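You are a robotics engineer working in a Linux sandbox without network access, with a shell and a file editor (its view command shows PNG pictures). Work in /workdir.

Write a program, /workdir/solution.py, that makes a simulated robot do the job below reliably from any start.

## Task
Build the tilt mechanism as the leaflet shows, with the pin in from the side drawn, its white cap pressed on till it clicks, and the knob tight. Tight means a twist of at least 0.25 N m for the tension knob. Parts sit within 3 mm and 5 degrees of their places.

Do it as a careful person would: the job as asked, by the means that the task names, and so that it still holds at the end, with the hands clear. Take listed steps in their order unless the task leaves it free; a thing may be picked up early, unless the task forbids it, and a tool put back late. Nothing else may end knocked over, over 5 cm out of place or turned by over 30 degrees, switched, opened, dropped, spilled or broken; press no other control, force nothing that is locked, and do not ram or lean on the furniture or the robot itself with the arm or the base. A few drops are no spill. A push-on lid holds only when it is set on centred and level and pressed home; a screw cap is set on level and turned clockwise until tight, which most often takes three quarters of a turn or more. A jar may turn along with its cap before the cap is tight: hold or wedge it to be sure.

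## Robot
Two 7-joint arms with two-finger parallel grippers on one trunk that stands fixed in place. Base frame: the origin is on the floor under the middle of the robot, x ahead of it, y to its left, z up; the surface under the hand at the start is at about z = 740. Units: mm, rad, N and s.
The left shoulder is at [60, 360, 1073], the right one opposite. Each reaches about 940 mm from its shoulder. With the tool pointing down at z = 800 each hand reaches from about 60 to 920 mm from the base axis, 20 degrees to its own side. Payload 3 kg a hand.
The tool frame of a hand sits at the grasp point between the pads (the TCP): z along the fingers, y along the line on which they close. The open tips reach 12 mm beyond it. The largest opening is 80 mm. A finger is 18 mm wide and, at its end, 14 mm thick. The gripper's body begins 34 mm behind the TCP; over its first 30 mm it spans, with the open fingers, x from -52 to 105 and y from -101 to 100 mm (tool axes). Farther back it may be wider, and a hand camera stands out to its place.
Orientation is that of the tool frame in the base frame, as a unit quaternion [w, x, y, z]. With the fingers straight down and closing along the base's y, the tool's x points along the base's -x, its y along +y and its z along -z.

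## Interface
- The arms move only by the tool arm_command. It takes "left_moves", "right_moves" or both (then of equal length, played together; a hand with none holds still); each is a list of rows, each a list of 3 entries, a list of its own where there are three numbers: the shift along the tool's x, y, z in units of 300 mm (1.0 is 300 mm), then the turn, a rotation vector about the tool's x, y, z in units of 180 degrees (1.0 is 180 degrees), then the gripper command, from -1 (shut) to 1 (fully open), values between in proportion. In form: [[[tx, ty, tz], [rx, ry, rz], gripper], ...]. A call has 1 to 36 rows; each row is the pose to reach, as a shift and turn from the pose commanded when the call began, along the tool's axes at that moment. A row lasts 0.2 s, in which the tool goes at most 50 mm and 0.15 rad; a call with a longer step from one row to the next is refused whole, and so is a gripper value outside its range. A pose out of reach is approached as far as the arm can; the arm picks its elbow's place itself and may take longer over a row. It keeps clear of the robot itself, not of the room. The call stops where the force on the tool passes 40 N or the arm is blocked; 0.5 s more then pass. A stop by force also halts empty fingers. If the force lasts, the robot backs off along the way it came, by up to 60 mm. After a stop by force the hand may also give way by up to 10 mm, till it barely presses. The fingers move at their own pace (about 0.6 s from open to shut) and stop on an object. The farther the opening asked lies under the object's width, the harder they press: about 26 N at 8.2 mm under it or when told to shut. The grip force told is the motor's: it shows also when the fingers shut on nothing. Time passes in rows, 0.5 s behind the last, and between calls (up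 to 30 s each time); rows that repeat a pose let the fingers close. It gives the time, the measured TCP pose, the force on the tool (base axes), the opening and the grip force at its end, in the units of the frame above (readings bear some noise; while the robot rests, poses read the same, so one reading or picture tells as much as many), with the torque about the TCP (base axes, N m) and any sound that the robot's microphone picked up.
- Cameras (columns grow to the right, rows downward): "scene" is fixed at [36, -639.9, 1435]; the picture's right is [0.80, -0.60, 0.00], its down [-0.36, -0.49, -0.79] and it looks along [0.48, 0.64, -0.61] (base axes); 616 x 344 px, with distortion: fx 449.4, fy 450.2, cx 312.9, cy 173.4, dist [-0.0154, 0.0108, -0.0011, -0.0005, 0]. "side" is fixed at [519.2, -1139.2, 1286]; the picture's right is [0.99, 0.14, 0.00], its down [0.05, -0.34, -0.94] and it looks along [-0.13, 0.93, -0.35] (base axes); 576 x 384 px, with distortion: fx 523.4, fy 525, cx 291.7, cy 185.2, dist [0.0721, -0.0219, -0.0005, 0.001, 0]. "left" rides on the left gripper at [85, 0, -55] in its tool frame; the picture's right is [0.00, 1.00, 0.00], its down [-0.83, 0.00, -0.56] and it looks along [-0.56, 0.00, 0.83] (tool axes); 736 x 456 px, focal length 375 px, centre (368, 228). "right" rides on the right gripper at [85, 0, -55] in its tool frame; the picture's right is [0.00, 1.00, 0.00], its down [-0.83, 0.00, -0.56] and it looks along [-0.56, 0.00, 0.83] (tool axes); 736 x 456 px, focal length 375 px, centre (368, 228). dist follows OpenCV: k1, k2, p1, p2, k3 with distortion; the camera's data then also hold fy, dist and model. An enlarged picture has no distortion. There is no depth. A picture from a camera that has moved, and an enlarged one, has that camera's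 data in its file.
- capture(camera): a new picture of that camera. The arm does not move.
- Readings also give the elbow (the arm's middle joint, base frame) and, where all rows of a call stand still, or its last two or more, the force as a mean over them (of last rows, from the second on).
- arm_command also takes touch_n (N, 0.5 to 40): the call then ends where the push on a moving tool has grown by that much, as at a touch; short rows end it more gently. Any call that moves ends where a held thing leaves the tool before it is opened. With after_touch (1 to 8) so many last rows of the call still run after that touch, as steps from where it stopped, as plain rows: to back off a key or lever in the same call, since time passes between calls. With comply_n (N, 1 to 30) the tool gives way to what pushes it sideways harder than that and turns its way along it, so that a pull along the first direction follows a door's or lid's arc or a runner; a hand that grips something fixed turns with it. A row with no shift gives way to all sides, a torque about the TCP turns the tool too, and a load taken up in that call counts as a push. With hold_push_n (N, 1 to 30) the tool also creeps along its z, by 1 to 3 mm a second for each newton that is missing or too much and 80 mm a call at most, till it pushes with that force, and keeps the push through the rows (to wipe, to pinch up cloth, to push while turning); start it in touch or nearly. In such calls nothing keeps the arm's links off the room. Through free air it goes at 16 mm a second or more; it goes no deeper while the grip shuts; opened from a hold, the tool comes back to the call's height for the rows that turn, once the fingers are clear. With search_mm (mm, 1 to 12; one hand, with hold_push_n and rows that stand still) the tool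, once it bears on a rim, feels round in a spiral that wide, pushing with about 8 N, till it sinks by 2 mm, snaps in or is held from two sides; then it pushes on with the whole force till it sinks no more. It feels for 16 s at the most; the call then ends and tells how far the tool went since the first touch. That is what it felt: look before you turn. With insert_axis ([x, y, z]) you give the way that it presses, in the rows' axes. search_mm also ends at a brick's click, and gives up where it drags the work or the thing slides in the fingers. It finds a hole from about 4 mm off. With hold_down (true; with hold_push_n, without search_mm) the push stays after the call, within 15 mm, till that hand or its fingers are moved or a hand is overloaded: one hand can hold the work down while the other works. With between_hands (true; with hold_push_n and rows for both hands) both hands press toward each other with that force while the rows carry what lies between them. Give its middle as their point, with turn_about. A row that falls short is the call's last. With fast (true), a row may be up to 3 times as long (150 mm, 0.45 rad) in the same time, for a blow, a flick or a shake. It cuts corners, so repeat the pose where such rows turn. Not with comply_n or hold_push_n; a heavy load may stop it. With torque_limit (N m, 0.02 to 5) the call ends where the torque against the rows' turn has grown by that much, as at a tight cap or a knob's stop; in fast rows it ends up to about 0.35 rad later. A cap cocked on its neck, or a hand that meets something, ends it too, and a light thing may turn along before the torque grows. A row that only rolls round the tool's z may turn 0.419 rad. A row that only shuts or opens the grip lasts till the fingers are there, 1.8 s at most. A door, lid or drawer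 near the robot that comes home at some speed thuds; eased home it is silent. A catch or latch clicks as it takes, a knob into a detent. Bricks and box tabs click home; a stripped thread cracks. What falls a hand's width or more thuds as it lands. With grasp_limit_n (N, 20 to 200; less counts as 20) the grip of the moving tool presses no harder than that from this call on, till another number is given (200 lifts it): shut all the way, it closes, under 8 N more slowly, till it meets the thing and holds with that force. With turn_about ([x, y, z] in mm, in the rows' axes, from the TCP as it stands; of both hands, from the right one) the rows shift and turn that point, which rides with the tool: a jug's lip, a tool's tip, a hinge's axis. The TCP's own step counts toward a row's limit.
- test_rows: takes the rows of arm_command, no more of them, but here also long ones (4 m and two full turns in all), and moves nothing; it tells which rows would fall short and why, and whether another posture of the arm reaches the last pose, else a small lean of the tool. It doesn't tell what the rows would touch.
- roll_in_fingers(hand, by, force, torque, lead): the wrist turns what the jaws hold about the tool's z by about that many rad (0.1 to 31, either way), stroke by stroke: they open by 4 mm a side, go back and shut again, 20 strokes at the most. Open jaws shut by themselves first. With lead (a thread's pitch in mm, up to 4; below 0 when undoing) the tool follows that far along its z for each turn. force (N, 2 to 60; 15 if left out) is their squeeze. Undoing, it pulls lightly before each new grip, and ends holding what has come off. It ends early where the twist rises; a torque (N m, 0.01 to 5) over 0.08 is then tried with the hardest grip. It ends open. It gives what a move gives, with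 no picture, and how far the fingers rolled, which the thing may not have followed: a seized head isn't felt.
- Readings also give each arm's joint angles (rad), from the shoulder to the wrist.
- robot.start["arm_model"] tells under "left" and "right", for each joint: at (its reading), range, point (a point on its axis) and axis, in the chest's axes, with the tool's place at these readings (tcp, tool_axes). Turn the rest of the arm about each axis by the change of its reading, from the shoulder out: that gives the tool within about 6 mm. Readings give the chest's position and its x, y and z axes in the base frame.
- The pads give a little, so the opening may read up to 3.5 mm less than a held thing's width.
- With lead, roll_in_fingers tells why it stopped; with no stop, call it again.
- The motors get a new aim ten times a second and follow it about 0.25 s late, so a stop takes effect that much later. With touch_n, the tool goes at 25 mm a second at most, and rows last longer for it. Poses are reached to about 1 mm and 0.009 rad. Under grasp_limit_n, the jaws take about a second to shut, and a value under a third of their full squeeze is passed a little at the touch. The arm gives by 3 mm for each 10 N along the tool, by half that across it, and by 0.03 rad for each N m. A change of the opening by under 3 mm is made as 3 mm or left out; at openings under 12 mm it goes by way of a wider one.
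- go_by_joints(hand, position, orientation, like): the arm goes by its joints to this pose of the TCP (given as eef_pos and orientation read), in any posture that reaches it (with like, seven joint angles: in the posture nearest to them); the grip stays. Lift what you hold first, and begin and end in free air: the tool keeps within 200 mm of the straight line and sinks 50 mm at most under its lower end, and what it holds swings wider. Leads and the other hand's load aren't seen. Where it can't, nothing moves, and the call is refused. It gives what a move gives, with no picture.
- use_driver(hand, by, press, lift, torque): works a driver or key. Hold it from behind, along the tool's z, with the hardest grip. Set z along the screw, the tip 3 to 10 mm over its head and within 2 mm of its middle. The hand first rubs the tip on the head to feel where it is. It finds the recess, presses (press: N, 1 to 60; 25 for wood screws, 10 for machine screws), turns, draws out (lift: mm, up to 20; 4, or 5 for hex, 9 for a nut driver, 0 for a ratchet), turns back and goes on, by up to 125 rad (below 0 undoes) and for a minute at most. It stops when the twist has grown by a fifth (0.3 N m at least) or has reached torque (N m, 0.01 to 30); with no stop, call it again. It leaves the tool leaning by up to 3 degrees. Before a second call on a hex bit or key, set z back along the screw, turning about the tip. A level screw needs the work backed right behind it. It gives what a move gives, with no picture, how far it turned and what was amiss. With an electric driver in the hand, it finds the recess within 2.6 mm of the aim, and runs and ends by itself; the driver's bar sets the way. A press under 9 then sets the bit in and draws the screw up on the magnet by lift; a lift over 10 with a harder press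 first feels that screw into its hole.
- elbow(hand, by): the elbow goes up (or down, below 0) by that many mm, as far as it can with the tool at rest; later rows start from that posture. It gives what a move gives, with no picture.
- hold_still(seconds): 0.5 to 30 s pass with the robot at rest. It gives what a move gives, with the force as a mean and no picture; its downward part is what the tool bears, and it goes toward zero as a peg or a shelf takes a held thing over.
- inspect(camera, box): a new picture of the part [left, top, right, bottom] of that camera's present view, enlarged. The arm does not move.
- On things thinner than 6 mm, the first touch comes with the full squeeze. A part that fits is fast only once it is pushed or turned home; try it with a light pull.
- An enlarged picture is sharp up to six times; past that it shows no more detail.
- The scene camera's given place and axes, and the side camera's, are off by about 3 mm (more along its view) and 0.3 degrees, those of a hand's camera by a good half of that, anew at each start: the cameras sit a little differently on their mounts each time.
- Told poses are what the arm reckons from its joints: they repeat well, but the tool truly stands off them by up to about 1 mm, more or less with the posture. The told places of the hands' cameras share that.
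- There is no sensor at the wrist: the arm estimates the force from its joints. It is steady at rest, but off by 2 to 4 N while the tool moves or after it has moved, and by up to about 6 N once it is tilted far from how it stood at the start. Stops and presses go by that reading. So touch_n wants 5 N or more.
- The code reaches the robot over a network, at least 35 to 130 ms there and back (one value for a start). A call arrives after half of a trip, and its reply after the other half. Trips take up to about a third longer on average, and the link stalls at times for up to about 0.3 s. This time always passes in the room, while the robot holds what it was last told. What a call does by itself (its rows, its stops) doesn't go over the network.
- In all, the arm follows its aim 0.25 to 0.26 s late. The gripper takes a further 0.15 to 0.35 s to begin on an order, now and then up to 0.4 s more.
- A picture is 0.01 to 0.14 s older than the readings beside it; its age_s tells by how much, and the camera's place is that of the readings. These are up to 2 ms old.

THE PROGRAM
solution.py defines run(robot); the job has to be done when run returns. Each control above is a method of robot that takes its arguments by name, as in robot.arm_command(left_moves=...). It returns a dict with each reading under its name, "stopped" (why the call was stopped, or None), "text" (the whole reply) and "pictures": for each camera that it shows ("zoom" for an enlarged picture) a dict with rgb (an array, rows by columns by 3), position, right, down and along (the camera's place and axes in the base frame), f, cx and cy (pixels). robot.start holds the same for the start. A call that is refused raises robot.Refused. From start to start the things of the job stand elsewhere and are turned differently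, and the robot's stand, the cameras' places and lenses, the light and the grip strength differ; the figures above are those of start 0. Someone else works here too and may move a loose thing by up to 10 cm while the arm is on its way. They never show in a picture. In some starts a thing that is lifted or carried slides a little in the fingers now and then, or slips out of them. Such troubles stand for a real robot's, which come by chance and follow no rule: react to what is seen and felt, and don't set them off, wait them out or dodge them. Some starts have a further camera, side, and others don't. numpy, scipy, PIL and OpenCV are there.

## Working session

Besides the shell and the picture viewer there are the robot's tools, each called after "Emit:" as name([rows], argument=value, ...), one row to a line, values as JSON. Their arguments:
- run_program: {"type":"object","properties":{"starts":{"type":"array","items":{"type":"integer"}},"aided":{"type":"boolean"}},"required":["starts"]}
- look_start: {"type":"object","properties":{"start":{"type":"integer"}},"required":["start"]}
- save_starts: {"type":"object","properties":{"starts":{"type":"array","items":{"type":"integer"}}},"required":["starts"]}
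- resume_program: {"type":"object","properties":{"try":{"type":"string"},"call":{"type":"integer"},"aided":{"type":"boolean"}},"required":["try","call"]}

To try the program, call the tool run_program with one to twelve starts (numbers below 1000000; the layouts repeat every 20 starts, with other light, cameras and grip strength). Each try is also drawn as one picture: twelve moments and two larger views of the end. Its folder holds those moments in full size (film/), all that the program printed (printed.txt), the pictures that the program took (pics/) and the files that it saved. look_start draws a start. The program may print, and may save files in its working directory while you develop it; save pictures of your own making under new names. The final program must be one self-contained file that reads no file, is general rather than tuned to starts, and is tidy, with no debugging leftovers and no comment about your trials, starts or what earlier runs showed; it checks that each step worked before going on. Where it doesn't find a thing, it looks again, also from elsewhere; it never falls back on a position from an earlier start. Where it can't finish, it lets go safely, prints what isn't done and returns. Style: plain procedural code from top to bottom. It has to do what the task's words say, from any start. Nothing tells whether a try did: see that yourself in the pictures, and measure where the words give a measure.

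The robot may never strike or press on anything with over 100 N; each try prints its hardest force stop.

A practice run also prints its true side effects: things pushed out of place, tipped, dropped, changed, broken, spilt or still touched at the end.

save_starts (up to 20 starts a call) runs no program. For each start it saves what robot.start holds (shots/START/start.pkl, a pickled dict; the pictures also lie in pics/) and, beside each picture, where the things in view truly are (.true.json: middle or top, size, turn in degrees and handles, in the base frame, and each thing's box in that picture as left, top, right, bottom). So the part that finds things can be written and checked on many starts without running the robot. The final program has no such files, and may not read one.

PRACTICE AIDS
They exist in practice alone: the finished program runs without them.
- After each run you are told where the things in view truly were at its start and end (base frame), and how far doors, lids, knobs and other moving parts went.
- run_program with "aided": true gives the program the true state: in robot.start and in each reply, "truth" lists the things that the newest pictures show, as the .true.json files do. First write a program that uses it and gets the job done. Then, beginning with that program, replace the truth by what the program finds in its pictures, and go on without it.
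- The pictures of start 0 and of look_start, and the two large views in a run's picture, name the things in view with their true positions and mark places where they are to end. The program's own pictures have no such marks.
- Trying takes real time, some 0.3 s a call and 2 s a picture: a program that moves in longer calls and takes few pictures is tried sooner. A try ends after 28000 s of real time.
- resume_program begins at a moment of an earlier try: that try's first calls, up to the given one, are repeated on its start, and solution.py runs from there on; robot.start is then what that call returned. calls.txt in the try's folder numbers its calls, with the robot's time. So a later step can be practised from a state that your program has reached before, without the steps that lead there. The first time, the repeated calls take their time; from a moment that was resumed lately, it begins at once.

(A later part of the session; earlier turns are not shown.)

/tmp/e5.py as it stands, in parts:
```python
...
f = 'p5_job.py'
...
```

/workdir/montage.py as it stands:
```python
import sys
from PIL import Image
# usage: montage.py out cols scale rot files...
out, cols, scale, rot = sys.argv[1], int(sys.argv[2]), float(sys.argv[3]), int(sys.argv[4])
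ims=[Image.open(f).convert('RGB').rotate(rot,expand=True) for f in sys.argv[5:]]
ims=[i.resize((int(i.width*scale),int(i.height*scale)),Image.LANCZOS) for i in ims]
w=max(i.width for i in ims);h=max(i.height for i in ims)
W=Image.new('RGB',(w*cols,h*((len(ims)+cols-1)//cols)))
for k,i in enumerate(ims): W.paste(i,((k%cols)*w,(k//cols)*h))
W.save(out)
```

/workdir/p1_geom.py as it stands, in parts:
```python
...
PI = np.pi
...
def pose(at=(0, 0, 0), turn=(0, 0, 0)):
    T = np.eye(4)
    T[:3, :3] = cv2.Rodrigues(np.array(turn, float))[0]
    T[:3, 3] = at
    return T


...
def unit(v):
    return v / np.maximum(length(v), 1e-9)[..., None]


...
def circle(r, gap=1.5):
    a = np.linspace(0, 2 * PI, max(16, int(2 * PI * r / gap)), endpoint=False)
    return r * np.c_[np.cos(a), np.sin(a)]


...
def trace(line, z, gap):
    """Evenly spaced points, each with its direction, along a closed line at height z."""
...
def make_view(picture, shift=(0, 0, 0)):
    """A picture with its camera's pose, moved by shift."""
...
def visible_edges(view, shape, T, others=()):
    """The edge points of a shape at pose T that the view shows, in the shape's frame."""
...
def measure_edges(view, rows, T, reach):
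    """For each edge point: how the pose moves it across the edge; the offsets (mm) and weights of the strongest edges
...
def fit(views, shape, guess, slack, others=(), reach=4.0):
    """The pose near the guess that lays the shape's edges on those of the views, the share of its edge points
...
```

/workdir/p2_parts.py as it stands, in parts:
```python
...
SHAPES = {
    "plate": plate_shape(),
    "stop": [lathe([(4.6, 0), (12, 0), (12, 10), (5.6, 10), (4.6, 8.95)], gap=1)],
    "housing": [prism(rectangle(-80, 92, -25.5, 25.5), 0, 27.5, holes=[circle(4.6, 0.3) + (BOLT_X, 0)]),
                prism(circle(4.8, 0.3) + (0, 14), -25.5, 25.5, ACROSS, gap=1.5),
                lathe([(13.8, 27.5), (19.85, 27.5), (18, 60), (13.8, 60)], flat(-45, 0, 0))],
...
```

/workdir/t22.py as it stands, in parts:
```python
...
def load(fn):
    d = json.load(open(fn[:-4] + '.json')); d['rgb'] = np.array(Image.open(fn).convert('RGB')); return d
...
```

```bash
cd /workdir; python sr.py 043 | cut -c1-330
```

```text
043_start341 the knob: the knob has slipped out of the fingers
    -- @17 FORCE
    pin 0.08 @44: l5(z9 u1.0). 41 s
    -- @49 pin has slipped out of finge
    cap 0.78 @70: [cap is not in its seat] r4(z14 u1.0). 44 s
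    cap 0.78 @79: [cap is not in its seat] r4(z14 u1.0). 45 s
    cup 0.51 @102: l3(z3 u1.0). 34 s
    cup 0.92 @106: [cup is not in its seat] r8(z3 u1.0). 45 s
    cover 0.92 @127: [cover is not in its seat] rR16(z25 u-0.1). [fingers missed cover] rR14(z24 u-0.1) rR17(z29 u-1.0). r2(z0 u1.0) rR16(z26 u-1.0) r3(z-4 u1.0) rR16(z26 u-1.0). r2(z-5 u1.0) rR16(z27 u-1.0) r2(z0 u1.0) rR13(z23 u-0.1) [fingers missed cover] rR13(z23 u-0.1) rR15(z26 u-1.0) r1(z0 u1.0) rR12(z25 u-0.1). r1(z0 u1.0
    cover 0.94 @203: [cover is not in its seat] rR17(z29 u-1.0). r2(z0 u1.0) rR16(z26 u-1.0) r2(z-5 u1.0) rR16(z26 u-1.0) [cover is not under hand] r2(z-9 u1.0) rR16(z26 u-1.0) r2(z0 u1.0) rR13(z23 u-0.1). r2(z0 u1.0). 234 s
    -- @253 knob has slipped out of fing
    -- @258 knob has slipped out of fing
043_start345 the knob: the knob is not in its seat
    spring 0.84 @81: l1(z-0 u1.0). 32 s
    spring 0.99 @85: [spring is not in its seat] rR14(z60 u0.0). r1(z-2 u1.0). 76 s
    spring 0.91 @97: [spring is not in its seat] lR15(z62 u-0.0). l1(z-2 u1.0). 73 s
    cover 0.92 @114: [cover is not in its seat] rR15(z26 u-0.1). [fingers missed cover] rR14(z24 u-0.1) rR17(z29 u-1.0). r2(z0 u1.0) rR12(z23 u-0.1) [fingers missed cover] rR12(z23 u-0.1). [fingers missed cover] rR12(z24 u-0.1) rR16(z27 u-1.0) r2(z0 u1.0) rR13(z24 u-0.1) [fingers missed cover] rR13(z24 u-0.1). r2(z0 u1.0). 264 s
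    -- @166 cover has slipped out of fin
    cover 0.98 @176: [cover is not in its seat] rR19(z36 u-1.0). r2(z0 u1.0) rR13(z24 u-0.1). r2(z0 u1.0). 125 s
    knob 0.99 @207: r1(z1 u1.0). 28 s
    knob 0.94 @210: [knob is not in its seat] rR11(z8 u0.7). r1(z0 u1.0). 88 s
043_start348 the cover: the fingers missed the cover
    stop 0.96 @21: [stop is not in its seat] l4(z-0 u1.0). 32 s
    -- @25 stop has slipped out of fing
    housing 0.9 @48: [housing is not in its seat] lR13(z32 u0.0). [housing has slipped out of f] l2(z-1 u1.0). 85 s
    housing 0.69 @62: l2(z4 u1.0). 38 s
    spring 0.92 @110: [spring is not in its seat] r4(z2 u1.0). 48 s
    spring 0.95 @118: [spring is not in its seat] r1(z1 u1.0). 40 s
    spring 0.94 @124: [spring is not in its seat] rR14(z15 u0.0). [spring has slipped out of fi] rR12(z15 u-0.0). r1(z-2 u1.0). 108 s
    cover 0.96 @150: [cover is not in its seat] r5(z-1 u1.0). rR19(z35 u-1.0). r2(z0 u1.0) rR13(z24 u-0.1) [fingers missed cover] rR13(z24 u-0.1). [fingers missed cover] UNRESOLVED
043_start352 the pin: the pin is not in its seat
    pin 0.97 @42: l4(z12 u1.0). 44 s
    pin 0.59 @48: [pin is not in its seat] l5(z9 u1.0). 41 s
    pin 0.41 @56: l6(z9 u1.0). 42 s
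    cap 0.94 @74: rR13(z10 u1.0). r2(z9 u1.0). 71 s
    cap 0.64 @85: r5(z10 u1.0). 39 s
    cap 0.95 @92: r4(z13 u1.0). 38 s
    spring 0.66 @120: l2(z1 u1.0). 36 s
    spring 0.47 @123: lR13(z15 u0.3). l1(z-2 u1.0). 82 s
043_start357 the knob: the knob is nowhere to be seen
    plate 0.16 @20: l2(z3 u1.0). 36 s
    plate 0.24 @24: l2(z3 u1.0). 31 s
    pin 0.73 @67: [pin is not in its seat] l4(z9 u1.0). 49 s
    pin 0.9 @76: [pin is not in its seat] l4(z9 u1.0). 45 s
    cap 0.78 @96: [cap is not in its seat] rR14(z17 u0.0). r4(z9 u1.0). 90 s
    cap 0.74 @114: [cap is not in its seat] r4(z9 u1.0). 47 s
    knob 0.91 @156: [knob is not in its seat] [knob is nowhere to be seen] [knob is nowhere to be seen] [knob is nowhere to be seen] UNRESOLVED
043_start367 the cover: the cover is not under the hand
    stop 0.99 @20: [stop is not in its seat] l3(z-0 u1.0). 30 s
    stop 0.98 @27: [stop is not in its seat] lR16(z20 u0.9). l3(z0 u1.0). 111 s
    -- @53 stop has slipped out of fing
    -- @57 stop has slipped out of fing
    cup 0.98 @111: [cup is not in its seat] l4(z-0 u1.0). 38 s
    cup 0.95 @118: [cup is not in its seat] l4(z0 u1.0). 34 s
    spring 0.96 @132: [spring is not in its seat] rR12(z15 u-0.0). r1(z-2 u1.0). 71 s
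    spring 0.89 @145: [spring is not in its seat] r2(z-0 u1.0). 42 s
    spring 0.9 @151: [spring is not in its seat] rR12(z15 u-0.0). r1(z-2 u1.0). 76 s
    -- @164 spring has slipped out of fi
    cover 0.98 @175: [cover is not in its seat] rR16(z28 u-1.0). r2(z0 u1.0) rR16(z28 u-1.0) r4(z-4 u1.0) rR15(z27 u-1.0) r2(z0 u1.0) rR16(z28 u-1.0) r4(z-5 u1.0) rR16(z27 u-1.0) r3(z-4 u1.0) rR16(z27 u-1.0) r2(z-3 u1.0) [cover does not stay in its p] r1(z-4 u1.0). [cover is not under hand] rR16(z27 u-1.0) r3(z-4 u1.0). [cover i
```

```bash
cd /workdir && python kl.py 043_start345 "INJECT ['cover'" 0 130 | grep -v "^ \[.*G200\|see .* 0\.[0-4]" | cut -c1-190
```

```text
INJECT ['cover', 'mid', 0.92]
 [410 t=511] r 12 [695.5 -17.6 868.4] yaw 72 F [0.3 -0.9 0.2] Mz 0.05 o 44.5 g 17.9 
 [411 t=513] r 3 [679.3 39. 873.1] yaw 75 F [-0.4 -0.2 2.1] Mz 0.04 o 52.4 g 0.0 
===== the cover after call 415
 see 114 r plate 0.78 at [629.89 37.92 742.82] yaw -0.2 
!!!!! SETBACK the cover is not in its seat
 [423 t=526] r 13 [540.5 -339.6 1050.8] yaw -0 F [0.6 0.4 0.8] Mz 0.04 o 79.4 g 0.0 
 [424 t=527] l 1 [540.6 420.1 1059.5] yaw -0 F [-3. -0.3 0.1] Mz -0.19 o 80.0 g 0.0 
 [424 t=527] r 1 [540.7 -339.9 1059.9] yaw -0 F [1.1 -0.2 0.1] Mz -0.01 o 79.4 g 0.0 
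 [425 t=529] l 7 [619.3 189.7 1059.9] yaw -0 F [0.5 -1.6 0. ] Mz -0.06 o 80.0 g 0.0 
 [425 t=529] r 7 [619.5 -189.8 1059.8] yaw 0 F [0.7 -1.7 0. ] Mz 0.04 o 79.4 g 0.1 
 see 118 l cover 0.94 0.94/208 0.93/208 0.93/208 up [-1. -0.01 -0.09] at [713.7 -128.88 765.88] yaw -34.1 
 plan cover right RELAY cost 14.81 [713.8 -129.18 765.62] up [-1. -0.01 -0.09] gap 13.3 w 27 [-0. 0.02 13.5 ] tilt -0.00 last 0.0
 [431 t=537] l 7 [540.1 419.7 1049.7] yaw -0 F [-3.2 -0.4 1.6] Mz -0.1 o 80.0 g 0.0 
 [432 t=539] r 9 [703.2 -120.1 868.7] yaw 52 F [0.2 -0.3 2.1] Mz 0.2 o 79.4 g 0.1 
 see 120 r cover 0.94 up [-1. -0.01 -0.09] at [715.38 -128.99 764.04] yaw -34.3 
 plan cover right RELAY cost 13.14 [715.38 -128.99 764.04] up [-1. -0.01 -0.09] gap 13.7 w 27 [-0. 0.02 13.5 ] tilt -0.00 last 0.0
 [436 t=546] r 4 [704.5 -120.2 790.7] yaw 52 F [0.6 -0.8 1.2] Mz 0.14 o 40.5 g 0.1 T12 
 see 121 r cover 0.95 up [-1. -0.01 -0.09] at [715.5 -128.68 763.87] yaw -34.2 
 [438 t=548] r 3 [704.6 -120.4 762.9] yaw 52 F [-0.4 -0.8 0.6] Mz 0.06 o 40.5 g 0.1 T8 
 [440 t=551] r 2 [704.5 -120.1 763.7] yaw 52 F [-0.9 -1.2 2.8] Mz 0.03 o 12.0 g 18.1 G20 
!!!!! SETBACK the fingers missed the cover
 [445 t=556] r 3 [704. -120.5 865.8] yaw 52 F [0.1 -1.1 0.5] Mz 0.07 o 44.8 g 0.1 
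 plan cover right RELAY cost 13.65 [715.38 -128.99 764.04] up [-1. -0.01 -0.09] gap 12.5 w 27 [-0. 0.02 13.5 ] tilt 0.30 last 0.3
 [447 t=560] r 3 [704.1 -120.8 866.7] yaw 52 F [-0.7 0. 1.8] Mz 0.06 o 80.0 g 0.0 
 [452 t=570] l 5 [540.5 419.7 1059.6] yaw 0 F [-1.8 0.9 -0.3] Mz -0.13 o 80.0 g 0.0 
 [452 t=570] r 5 [704.5 -120.8 1060.2] yaw 52 F [-0.7 -0.7 0.5] Mz 0.11 o 80.0 g 0.1 
 [453 t=572] l 8 [619.5 189.5 1060.4] yaw -0 F [-0.4 -2. 0.6] Mz -0.19 o 80.0 g 0.1 
 [453 t=572] r 8 [619.9 -190.4 1059.1] yaw -0 F [1. 0.2 1.1] Mz 0.18 o 80.0 g 0.1 
 plan cover right RELAY cost 17.05 [724.01 -139.21 768.79] up [-0. 0.01 -1. ] gap 17.0 w 45 [-0. 0.02 13.5 ] tilt -0.20 last 1.2
 [457 t=579] l 7 [540.1 419.2 1049.9] yaw 0 F [-1.5 -2. 0.6] Mz -0.15 o 80.0 g 0.1 
 [458 t=582] r 10 [724.8 -139.2 866. ] yaw 30 F [-1.2 -1.4 1. ] Mz 0.07 o 80.0 g 0.0 
 plan cover right RELAY cost 15.35 [726.09 -139.36 767.17] up [0. 0. -1.] gap 17.2 w 45 [-0. 0.02 13.5 ] tilt -0.20 last 1.2
 [462 t=590] r 5 [725.6 -139.6 782.2] yaw 30 F [0.4 -0.7 2.1] Mz 0.18 o 58.9 g 0.2 T12 
 [464 t=592] r 3 [725.9 -138.8 754.2] yaw 30 F [-0.3 -1.2 1.4] Mz 0.07 o 58.9 g 0.0 T8 
 [466 t=595] r 2 [726.1 -138.8 754.4] yaw 30 F [-0.6 -1.3 1.5] Mz 0.1 o 46.9 g 18.0 G20 
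 [467 t=596] r 1 [726. -139. 774.] yaw 30 F [-0.6 -1.5 0.5] Mz 0.18 o 47.3 g 19.0 
 [468 t=599] r 1 [726. -139.2 797.6] yaw 30 F [0.3 -2. 1.1] Mz 0.08 o 47.3 g 19.1 
 [469 t=603] r 14 [467. -229.9 798.9] yaw -30 F [-0.1 -1.1 0.8] Mz 0.42 o 47.3 g 18.1 
 [471 t=604] r 1 [467.1 -231.2 798.7] yaw -30 F [-0.8 -0.9 0.8] Mz 0.37 o 47.3 g 18.7 T12 
 [472 t=606] r 11 [467.2 -231.3 773.5] yaw -30 F [0.6 -1.3 0.6] Mz 0.36 o 47.3 g 18.6 T8 
 [474 t=609] r 3 [467.1 -231.1 829. ] yaw -30 F [-0.7 -1.4 -0.7] Mz 0.26 o 59.3 g 0.0 
 plan cover right ready cost 1.85 [477.62 -236.76 740. ] up [0. 0. 1.] gap 20.0 w 45 [-0. 0.02 13.5 ] tilt -0.00 last None
 [475 t=610] r 1 [467. -231. 865.9] yaw -30 F [0.1 -1.9 0.7] Mz 0.27 o 80.0 g 0.1 
 [476 t=614] r 14 [477.8 -236.1 865.9] yaw 47 F [-0.2 -0.8 1.1] Mz 0.14 o 80.0 g 0.1 
 see 135 r cover 0.68 0.68/169 0.68/168 0.67/169 up [-1. -0. -0.05] at [488.94 -239.2 763.19] yaw -21.5 
 plan cover right RELAY cost 12.25 [488.87 -239.29 763.33] up [-1. -0. -0.05] gap 20.0 w 27 [-0. 0.02 13.5 ] tilt -0.00 last 0.0
 [487 t=626] r 4 [477. -233.5 790. ] yaw 63 F [0.8 -1.1 0.3] Mz -0.03 o 41.0 g 0.1 T12 
 see 137 r cover 0.98 up [-1. -0.01 -0.09] at [489.64 -240.03 764.35] yaw -24.5 
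 [489 t=627] r 3 [476.9 -233.7 762.9] yaw 63 F [-1.1 -1.1 0.9] Mz 0.1 o 41.0 g 0.1 T8 
 [491 t=631] r 2 [477.7 -234.3 763.9] yaw 63 F [-1.4 -0.7 0.7] Mz 0.04 o 12.3 g 20.3 G20 
!!!!! SETBACK the fingers missed the cover
 [496 t=637] r 3 [478. -234.2 866.2] yaw 64 F [-0.1 -0.7 0.3] Mz -0.01 o 45.2 g 0.1 
 plan cover right RELAY cost 12.34 [488.87 -239.29 763.33] up [-1. -0. -0.05] gap 20.0 w 27 [-0. 0.02 13.5 ] tilt 0.30 last 0.3
 [498 t=641] r 3 [477.1 -233.8 866.5] yaw 63 F [0. -0.2 -0.3] Mz -0.12 o 80.0 g 0.1 
 see 141 r cover 0.79 0.79/169 0.79/168 0.75/169 up [-1. 0. -0.06] at [510.69 -239.75 763.27] yaw -26.4 
 plan cover right RELAY cost 12.43 [510.51 -239.94 763.62] up [-1. 0. -0.06] gap 20.0 w 27 [-0. 0.02 13.5 ] tilt 0.30 last 0.3
 [506 t=652] r 4 [497.7 -235.1 790.4] yaw 67 F [0.2 -0.7 1.5] Mz -0.08 o 41.0 g 0.0 T12 
 see 143 r cover 0.87 up [-1. 0. -0.1] at [511.09 -240.55 764.61] yaw -25.1 
 [508 t=653] r 3 [498.4 -234.6 763.3] yaw 67 F [0.5 -0.8 0.7] Mz -0.01 o 41.0 g 0.2 T8 
 [510 t=657] r 2 [498.5 -234.5 763.4] yaw 67 F [0.5 -0.8 0.5] Mz 0.05 o 9.9 g 21.0 G20 
!!!!! SETBACK the fingers missed the cover
 [515 t=662] r 3 [498.7 -233.9 866.6] yaw 67 F [0.4 -0.2 -0.3] Mz 0.03 o 44.8 g 0.1 
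 plan cover right RELAY cost 12.32 [510.51 -239.94 763.62] up [-1. 0. -0.06] gap 20.0 w 27 [-0. 0.02 13.5 ] tilt -0.00 last 0.0
 [517 t=666] r 3 [498.2 -234.7 866.4] yaw 67 F [0. -0.2 1.8] Mz 0.05 o 80.0 g 0.1 
 see 146 r cover 0.64 0.64/326 0.61/208 up [-0. 0. -1.] at [497.6 -239.05 767.39] yaw -0.0 
 plan cover right RELAY cost 15.79 [497.6 -239.05 767.39] up [-0. 0. -1.] gap 20.0 w 45 [-0. 0.02 13.5 ] tilt -0.00 last 1.2
 [523 t=675] r 5 [498. -239. 781.6] yaw 60 F [0.7 -0.7 1.5] Mz 0.05 o 58.9 g 0.1 T12 
 [525 t=677] r 3 [497.6 -238.8 753.6] yaw 60 F [0.3 -1.2 1.5] Mz 0.18 o 58.9 g 0.0 T8 
 [527 t=680] r 2 [497.6 -238.8 753.5] yaw 60 F [0.5 -1.2 1.5] Mz 0.18 o 45.2 g 17.6 G20 
 [528 t=680] r 1 [497.9 -239. 773.6] yaw 60 F [0.1 -0.3 -0.3] Mz 0.15 o 45.2 g 17.7 
```

```bash
cd /workdir && python kl.py 043_start367 "INJECT ['cover'" 0 150 | grep -v "^ \[.*G200\|see .* 0\.[0-3]" | cut -c1-190 | sed -n 14,95p
```

```text
 [686 t=849] r 14 [712.4 -29.3 865.8] yaw 92 F [0.9 2.5 -0.4] Mz 0.07 o 80.1 g 0.1 
 [687 t=850] r 2 [725.9 -7.5 866.8] yaw 105 F [0.9 2.5 -0.5] Mz 0.05 o 80.1 g 0.0 
 plan cover right RELAY cost 14.84 [726.68 -5.7 767.11] up [-0. -0.01 -1. ] gap 14.7 w 45 [-0. 0.02 13.5 ] tilt -0.55 last 1.2
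 [691 t=861] r 5 [727.1 -5.4 784.5] yaw 105 F [0.6 3. 0.3] Mz 0.1 o 59.0 g 0.1 T12 
 [693 t=863] r 3 [726.4 -5.3 756.1] yaw 105 F [0.4 2.7 1.3] Mz 0.13 o 59.0 g 0.1 T8 
 [695 t=866] r 2 [726.4 -5.3 756.2] yaw 105 F [0.5 2.8 1.4] Mz 0.14 o 47.4 g 18.6 G20 
 [696 t=867] r 1 [726. -5.2 775.8] yaw 105 F [1.8 3.6 -0.3] Mz 0.31 o 47.4 g 18.9 
 [697 t=871] r 1 [726. -5.3 780.9] yaw 105 F [0.6 4. -2. ] Mz 0.22 o 47.4 g 18.5 
 [698 t=874] r 14 [535.1 -232.2 794.2] yaw 63 F [-2.1 -1.1 3.8] Mz 0.0 o 47.4 g 18.8 
 [699 t=875] r 1 [521.1 -249.1 794.6] yaw 60 F [-1.5 -0.9 3.3] Mz -0.06 o 47.4 g 18.6 
 [701 t=876] r 1 [520.8 -249.9 794.3] yaw 60 F [-1. 0. 5.] Mz -0.02 o 47.4 g 18.5 T12 
 [702 t=878] r 9 [521.1 -250. 773.4] yaw 60 F [-1.6 0.2 5. ] Mz 0.08 o 47.4 g 18.1 T8 
 [704 t=881] r 3 [520.9 -250.7 828.4] yaw 60 F [-0.7 -0.8 3. ] Mz -0.31 o 59.3 g 0.1 
 plan cover right ready cost 2.00 [526.89 -239.64 740. ] up [0. 0. 1.] gap 20.0 w 45 [-0. 0.02 13.5 ] tilt -0.00 last None
 [705 t=882] r 1 [521.2 -250.8 865.8] yaw 60 F [-0.4 -0.4 2.1] Mz -0.17 o 80.1 g 0.1 
 [706 t=885] r 10 [527. -239.3 866.5] yaw 63 F [-0.7 2. -0.6] Mz -0.05 o 80.1 g 0.2 
 see 191 r cover 0.70 0.70/129 0.65/134 0.50/111 up [0.06 -0.23 0.97] at [490.51 -289.09 739.91] yaw -163.9 
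 [717 t=896] l 5 [541.1 519.5 1059.5] yaw 0 F [1.2 0.2 -1.2] Mz -0.05 o 79.6 g 0.0 
 [717 t=896] r 5 [527. -240.1 1059.4] yaw 63 F [0.5 2.5 -1.2] Mz -0.1 o 80.1 g 0.0 
 [718 t=898] l 9 [619.4 190.3 1060.5] yaw -0 F [2.6 -0.9 -0.4] Mz -0.02 o 79.6 g 0.1 
 [718 t=898] r 9 [620.2 -190. 1060.3] yaw -0 F [-0.6 0.8 -0.2] Mz -0.12 o 80.1 g 0.1 
 see 194 r cover 0.64 0.66/213 0.66/184 0.66/184 up [-0. -0. -1.] at [493.5 -294.42 768.03] yaw 30.0 
 plan cover right RELAY cost 15.81 [493.52 -294.39 768.14] up [-0. -0. -1.] gap 20.0 w 45 [-0. 0.02 13.5 ] tilt 0.90 last -0.55
 [724 t=912] l 10 [539.7 518.7 1049.9] yaw -0 F [0.7 -0.7 0.2] Mz -0.08 o 79.6 g 0.0 
 [725 t=915] r 13 [493.3 -293.7 865.9] yaw 90 F [-0.9 -0.6 3.8] Mz -0.09 o 80.1 g 0.1 
 see 197 r cover 0.92 0.92/166 0.92/165 0.76/177 at [493.16 -291.84 735.39] yaw 90.0 
 see 198 r cover 0.92 0.92/164 0.92/163 0.91/163 at [493.12 -291.85 735.57] yaw 90.0 
 plan cover right ready cost 3.74 [493.12 -291.85 735.57] up [0.05 0.02 1. ] gap 20.0 w 45 [-0. 0.02 13.5 ] tilt -0.29 last None
 [730 t=923] r 14 [493.8 -293.3 866.2] yaw 179 F [-0.7 0.5 -1.2] Mz -0.09 o 80.1 g 0.1 
 [731 t=924] r 5 [493.8 -293.5 866.2] yaw -150 F [0.5 0.6 -1.9] Mz -0.21 o 80.1 g 0.2 
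 plan cover right RELAY cost 15.10 [493.16 -293.35 767.17] up [-0. -0. -1.] gap 20.0 w 45 [-0. 0.02 13.5 ] tilt -0.55 last 1.2
 [738 t=933] r 5 [493.6 -293.5 783.8] yaw -165 F [-0.1 0.6 1.4] Mz -0.04 o 59.0 g 0.1 T12 
 [740 t=935] r 3 [493.1 -294.2 756. ] yaw -165 F [0.3 0.9 2. ] Mz -0.14 o 59.0 g 0.1 T8 
 [742 t=938] r 2 [492.9 -294.1 756.4] yaw -165 F [-0.7 0.8 1.2] Mz -0.11 o 46.2 g 17.7 G20 
 [743 t=938] r 1 [492.9 -294.2 776.8] yaw -165 F [0.7 1.7 0.7] Mz -0.07 o 46.2 g 18.1 
 [744 t=942] r 1 [492.8 -294.2 780.1] yaw -165 F [-0.8 0.7 -0.6] Mz -0.11 o 46.2 g 17.9 
 [745 t=946] r 14 [510.3 -266.2 795.8] yaw 113 F [-2. -0.1 -1.4] Mz 0.04 o 46.2 g 17.7 
 [746 t=948] r 9 [520.5 -248.7 793.8] yaw 60 F [-1.7 -2.5 4.4] Mz 0.04 o 46.2 g 17.6 
 [747 t=949] r 4 [520.2 -249.7 950. ] yaw 60 F [-1.5 -0.9 3.3] Mz -0.12 o 46.2 g 17.8 
 [748 t=952] r go_by_joints [520.4 -249.5 950. ] yaw 60 F [-2.1 0. 3.2] Mz -0.01 o 46.2 g 18.1 
 [749 t=954] r 8 [521.3 -247.9 794.6] yaw 60 F [-0.9 -1. 3.6] Mz -0.18 o 46.2 g 18.5 
 [751 t=955] r 1 [521.7 -249.9 794.1] yaw 60 F [-1.1 0.4 3.6] Mz -0.11 o 46.2 g 18.0 T12 
 [752 t=957] r 9 [520.7 -249.7 773.5] yaw 60 F [-1.5 -2.2 5.7] Mz -0.19 o 46.2 g 18.5 T8 
 [754 t=960] r 3 [521.3 -249.9 828.5] yaw 60 F [-1.7 -0.5 2.9] Mz -0.04 o 58.1 g 0.1 
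 plan cover right ready cost 2.00 [525.99 -239.49 740. ] up [0. 0. 1.] gap 20.0 w 45 [-0. 0.02 13.5 ] tilt -0.00 last None
 [755 t=961] r 1 [521. -249.6 865.9] yaw 60 F [-0.5 0. 4.7] Mz -0.22 o 80.1 g 0.1 
 [756 t=964] r 10 [526.7 -239.4 866.4] yaw 58 F [-1.4 0.9 -0.7] Mz 0.08 o 80.1 g 0.0 
 [761 t=970] l 5 [539.9 519. 1059.9] yaw -0 F [1. -1.2 0.6] Mz -0.08 o 79.6 g 0.0 
 [761 t=970] r 5 [526.8 -239.5 1059.4] yaw 58 F [-0.4 1.7 -1.7] Mz -0.21 o 80.1 g 0.0 
 [762 t=973] l 9 [619.8 190.5 1060.5] yaw 0 F [1.4 -1.4 0.7] Mz -0.14 o 79.6 g 0.1 
 [762 t=973] r 9 [620.2 -189.3 1059.5] yaw -0 F [-0.4 1.6 1.5] Mz 0.05 o 80.1 g 0.1 
 see 208 r cover 0.62 0.71/184 0.71/183 0.70/184 up [-0. -0. -1.] at [498.42 -289.59 767.94] yaw -45.0 
 [769 t=987] l 1 [619.8 190.5 1060.4] yaw 0 F [1.2 -1.2 0.8] Mz -0.12 o 79.6 g 0.0 
 [769 t=987] r 1 [620.2 -189.4 1059.6] yaw -0 F [-0.2 1.5 1.5] Mz 0.06 o 80.1 g 0.1 
 [770 t=989] l 5 [451.3 190.3 1059.9] yaw 0 F [0.7 -0.4 -0.8] Mz 0.0 o 79.6 g 0.1 
 [770 t=989] r 5 [450.9 -189.6 1060.1] yaw -0 F [-0.9 0.5 0. ] Mz -0.25 o 80.1 g 0.0 
 plan cover right RELAY cost 15.87 [498.16 -288.92 767.54] up [-0. -0. -1.] gap 20.0 w 45 [-0. 0.02 13.5 ] tilt 0.90 last -0.55
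 [775 t=996] l 10 [540.2 517.4 1050.3] yaw -0 F [1.4 -0.7 -0.5] Mz -0.07 o 79.6 g 0.0 
 [776 t=1000] r 13 [498.3 -289.9 866.6] yaw 90 F [-2.6 1.5 2.5] Mz -0.01 o 80.1 g 0.0 
 see 217 r cover 0.93 0.93/165 0.92/167 0.92/163 at [498.35 -286.8 735.19] yaw 75.0 
 see 218 r cover 0.93 0.93/164 0.93/164 0.92/164 at [498.41 -286.73 735.35] yaw 75.0 
 plan cover right ready cost 3.63 [498.41 -286.73 735.35] up [0.05 0.02 1. ] gap 20.0 w 45 [-0. 0.02 13.5 ] tilt -0.09 last None
 [783 t=1008] r 14 [498.9 -289.8 866.5] yaw -6 F [0.5 1.4 -1.5] Mz 0.05 o 80.1 g 0.0 
 [784 t=1010] r 10 [498.1 -288.3 866.5] yaw -75 F [-1. 1.5 -1. ] Mz -0.03 o 80.1 g 0.2 
 see 219 r cover 0.51 at [498.84 -294.12 732.69] yaw 75.0 
 see 220 r cover 0.67 0.67/323 0.57/211 up [-0. 0. -1.] at [498.12 -288.43 767.21] yaw -0.0 
 plan cover right RELAY cost 15.93 [498.12 -288.43 767.21] up [-0. 0. -1.] gap 20.0 w 45 [-0. 0.02 13.5 ] tilt 0.90 last -0.55
 [788 t=1016] r 14 [498. -288. 866.1] yaw 21 F [-0.7 1.2 -0.3] Mz 0.09 o 80.1 g 0.0 
 [789 t=1019] r 8 [497.8 -288.5 866.6] yaw 75 F [-1.7 -1. 1.5] Mz 0.05 o 80.1 g 0.2 
 see 223 r cover 0.93 0.93/167 0.93/167 0.93/167 at [499.72 -286.86 735.49] yaw 60.0 
 see 224 r cover 0.96 0.96/164 0.96/163 0.96/163 at [498.87 -286.95 735.6 ] yaw -120.0 
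 plan cover right ready cost 3.45 [498.87 -286.95 735.6 ] up [-0.03 -0.02 1. ] gap 20.0 w 45 [-0. 0.02 13.5 ] tilt -0.03 last None
 [795 t=1025] r 8 [498.6 -287.9 866. ] yaw 60 F [-1.1 2.5 -0.7] Mz 0.07 o 80.1 g 0.1 
 see 225 r cover 0.53 at [501.12 -283.7 732.5 ] yaw -120.0 
 plan cover right RELAY cost 15.82 [498.54 -288.58 767.28] up [0. 0. -1.] gap 20.0 w 45 [-0. 0.02 13.5 ] tilt 0.90 last -0.55
 [800 t=1031] r 9 [499. -289. 866.1] yaw 90 F [-1.1 -1.7 1.5] Mz 0.0 o 80.1 g 0.1 
 see 229 r cover 0.62 0.62/197 0.54/178 0.51/177 up [-0.17 -0.04 0.99] at [500.86 -284.25 735.19] yaw -133.7 
 see 230 r cover 0.73 0.73/178 0.73/177 0.55/176 at [497.2 -290.08 736.63] yaw 46.7 
 plan cover right ready cost 2.07 [497.2 -290.08 736.63] up [-0.1 -0.01 0.99] gap 20.0 w 45 [-0. 0.02 13.5 ] tilt 0.10 last None
 [805 t=1037] r 8 [498.5 -288.6 866.3] yaw 61 F [-1.8 1.3 0.2] Mz -0.06 o 80.1 g 0.0 
 see 231 r cover 0.57 at [499.71 -286.97 736.14] yaw 46.7 
!!!!! SETBACK the cover does not stay in its place
```

```bash
cd /workdir && python kl.py 043_start357 "INJECT ['knob'" 0 60 | grep "see\|!!" | cut -c1-190
```

```text
 see 156 r plate 0.74 at [612.51 70.44 742.61] yaw -0.1 
 see 157 r knob 0.09 at [662.21 71.33 835.4 ] yaw 59.6 [49.7 0.97 92.79 1.5 -0.05 59.7 ] 
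 see 158 r knob 0.14 0.14/300 0.13/297 at [665.2 64.99 845.4 ] yaw 61.0 [52.7 -5.37 102.79 0.93 -0.1 61.11] 
!!!!! SETBACK the knob is not in its seat
 see 159 l knob 0.34 0.34/295 0.32/162 0.30/212 up [0.89 0.33 0.31] at [620.88 38.11 787.01] yaw 42.1 [8.42 -32.32 44.39 63.24 -42.6 61.61] 
 see 160 l knob 0.28 0.28/306 0.27/315 0.23/319 up [-0.27 0.95 0.12] at [600.3 380.51 767.63] yaw 87.9 
 see 161 r knob 0.44 0.44/320 0.44/314 0.43/320 up [0.24 -0.74 0.63] at [729.09 -502.74 737.77] yaw 168.2 
 see 162 r knob 0.47 0.47/317 0.38/309 0.38/269 up [0.74 0.25 0.63] at [523.07 -525.41 709.55] yaw 62.2 
 see 163 l knob 0.34 0.34/299 0.29/311 0.29/294 up [0.97 0.23 0.01] at [626.58 386.69 766.47] yaw -88.1 
 see 164 l knob 0.49 0.49/258 0.46/281 0.43/300 up [0.78 0.33 0.54] at [616.96 17.04 744.17] yaw 51.6 [4.54 -53.4 1.56 50.65 -33.31 61.04] 
 see 165 l knob 0.38 0.39/290 0.38/311 0.38/309 up [0.8 -0.26 0.54] at [616.68 23.01 759.06] yaw 121.3 [4.25 -47.43 16.45 38.96 -53.46 97.92] 
 see 166 l knob 0.56 0.56/175 0.54/171 0.54/170 up [0.99 0.04 0.12] at [586.32 384.41 769.92] yaw -17.7 
 see 167 l knob 0.55 0.55/176 0.55/173 0.53/169 up [0.99 0.04 0.12] at [586.11 385.04 767.98] yaw -18.0 
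 see 168 r knob 0.43 0.43/281 0.40/289 0.38/317 up [-0.01 0.79 0.61] at [852.81 -474.76 769.7 ] yaw -0.6 
 see 169 l knob 0.26 0.27/126 0.26/138 0.23/130 at [637.68 27.33 743.18] yaw 17.9 [25.24 -43.07 0.57 -0.07 0.03 17.95] 
 see 170 l knob 0.27 0.27/344 0.27/261 0.26/316 up [-0.39 0.6 0.7 ] at [580.77 671.31 746.87] yaw 154.8 
 see 171 l knob 0.30 0.30/279 0.30/229 0.30/229 up [0.43 -0.59 0.68] at [654.83 -5.56 734.92] yaw 158.1 [42.44 -75.93 -7.7 21.63 -58.57 137.63] 
 see 172 l knob 0.38 0.38/219 0.37/231 0.28/323 up [-0.63 -0.32 0.71] at [508.81 668.64 748.53] yaw 54.2 
 see 173 r knob 0.34 0.34/302 0.31/256 0.30/318 up [-0.98 -0.06 0.17] at [367.63 -424.46 758.39] yaw -19.0 
 see 174 l knob 0.27 0.29/278 0.28/281 0.28/118 up [-0.75 -0.25 -0.61] at [613.07 27.86 804.27] yaw -81.2 [0.62 -42.58 61.66 -90.72 93.14 27.71] 
```

```bash
cd /workdir && D=runs/043_start367; E=runs/043_start357; python montage.py /tmp/m.png 3 0.6 0 $D/fit_191.jpg $D/fit_194.jpg $D/fit_197.jpg $D/fit_198.jpg $D/fit_219.jpg $D/fit_220.jpg $E/fit_156.jpg $E/fit_159.jpg $E/fit_174.jpg; python kl.py 043_start367 "see 189" 0 45 | grep "see" | cut -c1-190
```

```text
see 189 r cover 0.20 0.20/207 0.16/284 at [429.41 -135.39 739.47] yaw -0.0 
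 see 190 r cover 0.84 0.84/119 0.83/118 0.82/119 up [0.11 0.09 0.99] at [495.64 -290.52 736.91] yaw 14.7 
 see 191 r cover 0.70 0.70/129 0.65/134 0.50/111 up [0.06 -0.23 0.97] at [490.51 -289.09 739.91] yaw -163.9 
 see 192 r cover 0.28 0.28/207 0.28/163 0.28/158 up [-0.64 0.06 -0.76] at [659.13 -158.54 761.96] yaw -29.7 
 see 193 l cover 0.28 0.28/162 0.25/146 0.23/194 up [-0.63 -0.05 0.78] at [667.98 -85.12 749.96] yaw -89.9 
 see 194 r cover 0.64 0.66/213 0.66/184 0.66/184 up [-0. -0. -1.] at [493.5 -294.42 768.03] yaw 30.0 
 see 195 r cover 0.61 0.61/329 0.43/296 0.22/329 up [-0. -0. -1.] at [493.52 -294.39 768.14] yaw 30.0 
 see 196 r cover 0.52 up [-0.02 0.01 -1. ] at [493.48 -293.36 767.25] yaw 30.0 
 see 197 r cover 0.92 0.92/166 0.92/165 0.76/177 at [493.16 -291.84 735.39] yaw 90.0 
 see 198 r cover 0.92 0.92/164 0.92/163 0.91/163 at [493.12 -291.85 735.57] yaw 90.0 
 see 199 r cover 0.46 up [0.01 0.16 0.99] at [486.67 -296.23 733.69] yaw 90.2 
 see 200 r cover 0.70 0.70/322 0.55/213 up [-0. -0. -1.] at [493.16 -293.35 767.17] yaw 0.0 
 see 201 r knob 0.27 0.27/319 0.23/328 0.20/342 up [0. -0. -1.] at [435.09 -186.08 767.21] yaw -21.1 
 see 202 r cover 0.18 0.18/283 0.13/206 up [0. 0. -1.] at [423.71 -182.97 767.71] yaw -0.0 
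 see 203 r cover 0.82 up [-0.01 -0. -1. ] at [493.42 -293.73 767.42] yaw 0.0 
 see 204 r cover 1.00 up [0.95 -0.26 0.17] at [526.6 -237.7 792.72] yaw 117.8 
```

View /tmp/m.png

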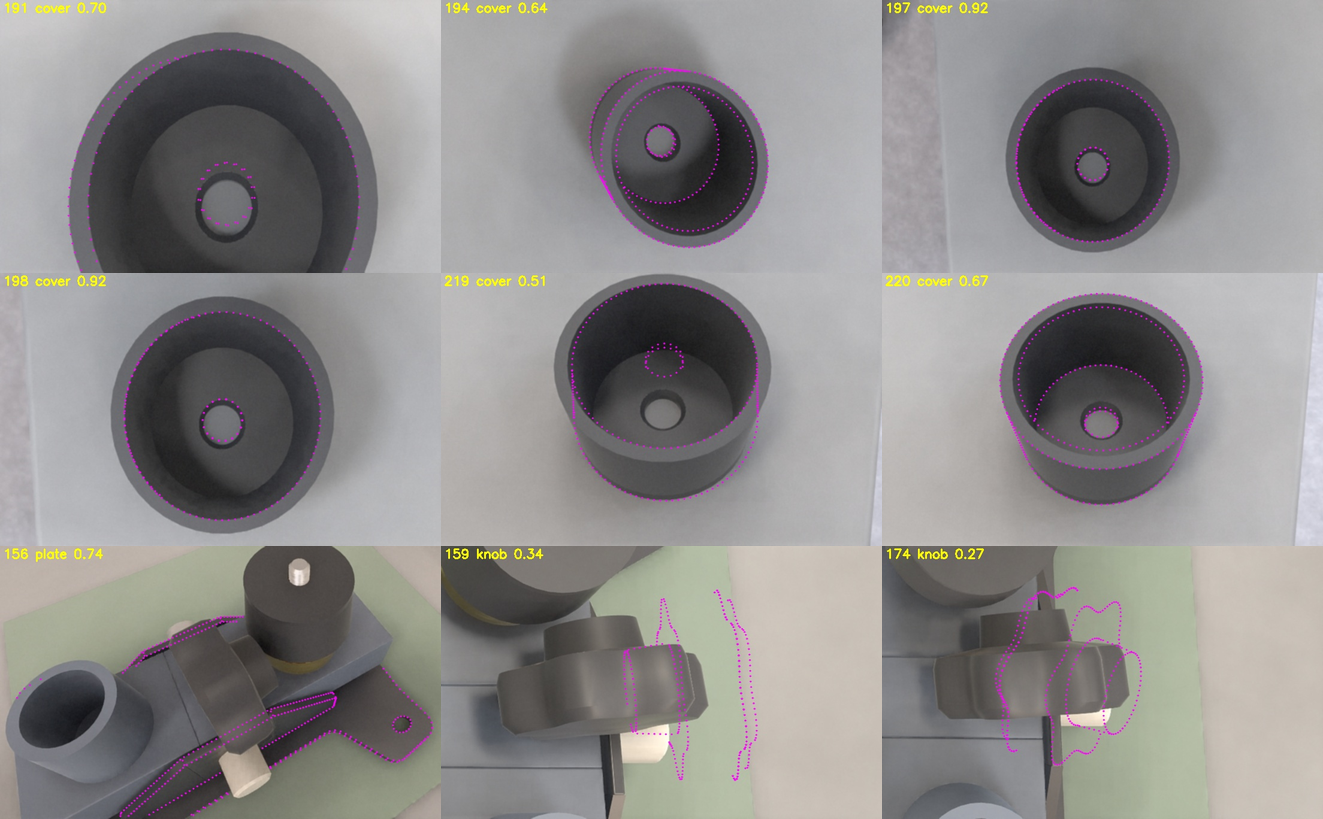

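```bash
cd /workdir && cat > t38.py <<'E'
exec(open('t22.py').read().split("if __name__")[0])
run = 'runs/043_start367'
allz = sorted(glob.glob(run + '/pics/*_zoom.png'), key=lambda f: int(f.split('/')[-1].split('_')[0]))
cases = ((195, (493.52, -294.39, 767.2)), (200, (493.16, -293.35, 767.17)), (203, (493.42, -293.73, 767.42)), (220, (498.12, -288.43, 767.21)), (198, (493.16, -293.35, 767.17)))
def ring(r, z):
    b = SHAPES['cover'][0]
    return trace(circle(r, 0.3), z, 1.0)
for k, at in cases:
    v = make_view(load(allz[k - 1]))
    T, s, n = fit([v], SHAPES['cover'], pose(at, (PI, 0, 0)), [2, 2, 0.3, .004, .004, 0], (), 4)
    print(k, T[:3, 3], round(s, 2), n)
    for r, z in ((24.4, 0), (21, 0), (18.5, 25), (18.5, 24), (4.45, 25), (4.45, 27), (5.5, 24)):
        rows = ring(r, z)
        sh = [dict(SHAPES['cover'][0], edges=rows, heights=None, profile=SHAPES['cover'][0]['profile'][:1])]
        rows = visible_edges(v, sh, T)
        if len(rows) < 8: continue
        slope, off, w, *_ = measure_edges(v, rows, T, 1.8)
        rad = (slope[:, :2] * unit(rows[:, :2])).sum(1)
        A = np.c_[rad, slope[:, 2]]; b = off[:, 0]; ok = w[:, 0] > 0.3
        if ok.sum() < 8: continue
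        sol = np.linalg.lstsq(A[ok], b[ok], rcond=None)[0]
        res = np.abs(A @ sol - b); ok &= res < max(0.15, 2 * np.median(res[ok])); sol = np.linalg.lstsq(A[ok], b[ok], rcond=None)[0]
        print('    ring', r, z, '-> r %.2f z %.2f' % (r + sol[0], z + sol[1]), ok.sum(), len(ok), 'radial only %.2f' % (r + np.median(b[ok] / rad[ok])))
E
python t38.py
```

```text
195 [ 492.   -295.11  768.01] 0.63 329
    ring 24.4 0 -> r 24.48 z -0.03 122 153 radial only 24.48
    ring 21 0 -> r 21.42 z -0.09 131 131 radial only 21.42
    ring 4.45 25 -> r 5.14 z 22.12 24 27 radial only 4.58
    ring 4.45 27 -> r 4.50 z 25.43 12 19 radial only 4.59
    ring 5.5 24 -> r 5.17 z 22.06 30 34 radial only 4.84
200 [ 494.11 -292.14  766.76] 0.7 322
    ring 24.4 0 -> r 24.46 z 0.08 128 153 radial only 24.40
    ring 21 0 -> r 21.36 z 0.00 102 131 radial only 21.36
    ring 18.5 24 -> r 17.83 z 24.64 24 28 radial only 17.40
    ring 4.45 25 -> r 4.55 z 25.26 14 27 radial only 4.66
    ring 4.45 27 -> r 4.52 z 26.89 14 17 radial only 4.58
    ring 5.5 24 -> r 5.38 z 23.41 31 34 radial only 5.67
203 [ 494.49 -292.87  766.6 ] 0.82 244
    ring 24.4 0 -> r 23.54 z -0.03 139 140 radial only 21.25
    ring 21 0 -> r 21.21 z 0.05 103 119 radial only 21.11
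220 [ 497.21 -287.14  767.02] 0.67 323
    ring 24.4 0 -> r 24.41 z 0.01 141 153 radial only 24.41
    ring 21 0 -> r 21.37 z -0.01 131 131 radial only 21.37
    ring 18.5 24 -> r 17.60 z 24.26 20 20 radial only 17.45
    ring 4.45 25 -> r 4.27 z 26.17 24 27 radial only 4.59
    ring 4.45 27 -> r 4.50 z 26.77 15 17 radial only 4.59
    ring 5.5 24 -> r 4.77 z 24.77 34 34 radial only 4.98
198 [ 494.05 -294.35  768.07] 0.53 296
    ring 24.4 0 -> r 24.41 z -0.30 153 153 radial only 24.45
    ring 21 0 -> r 21.39 z -0.32 131 131 radial only 21.42
    ring 4.45 25 -> r 4.55 z 23.40 24 27 radial only 4.59
    ring 4.45 27 -> r 4.60 z 24.13 21 27 radial only 4.69
    ring 5.5 24 -> r 4.59 z 24.09 27 34 radial only 4.61
```

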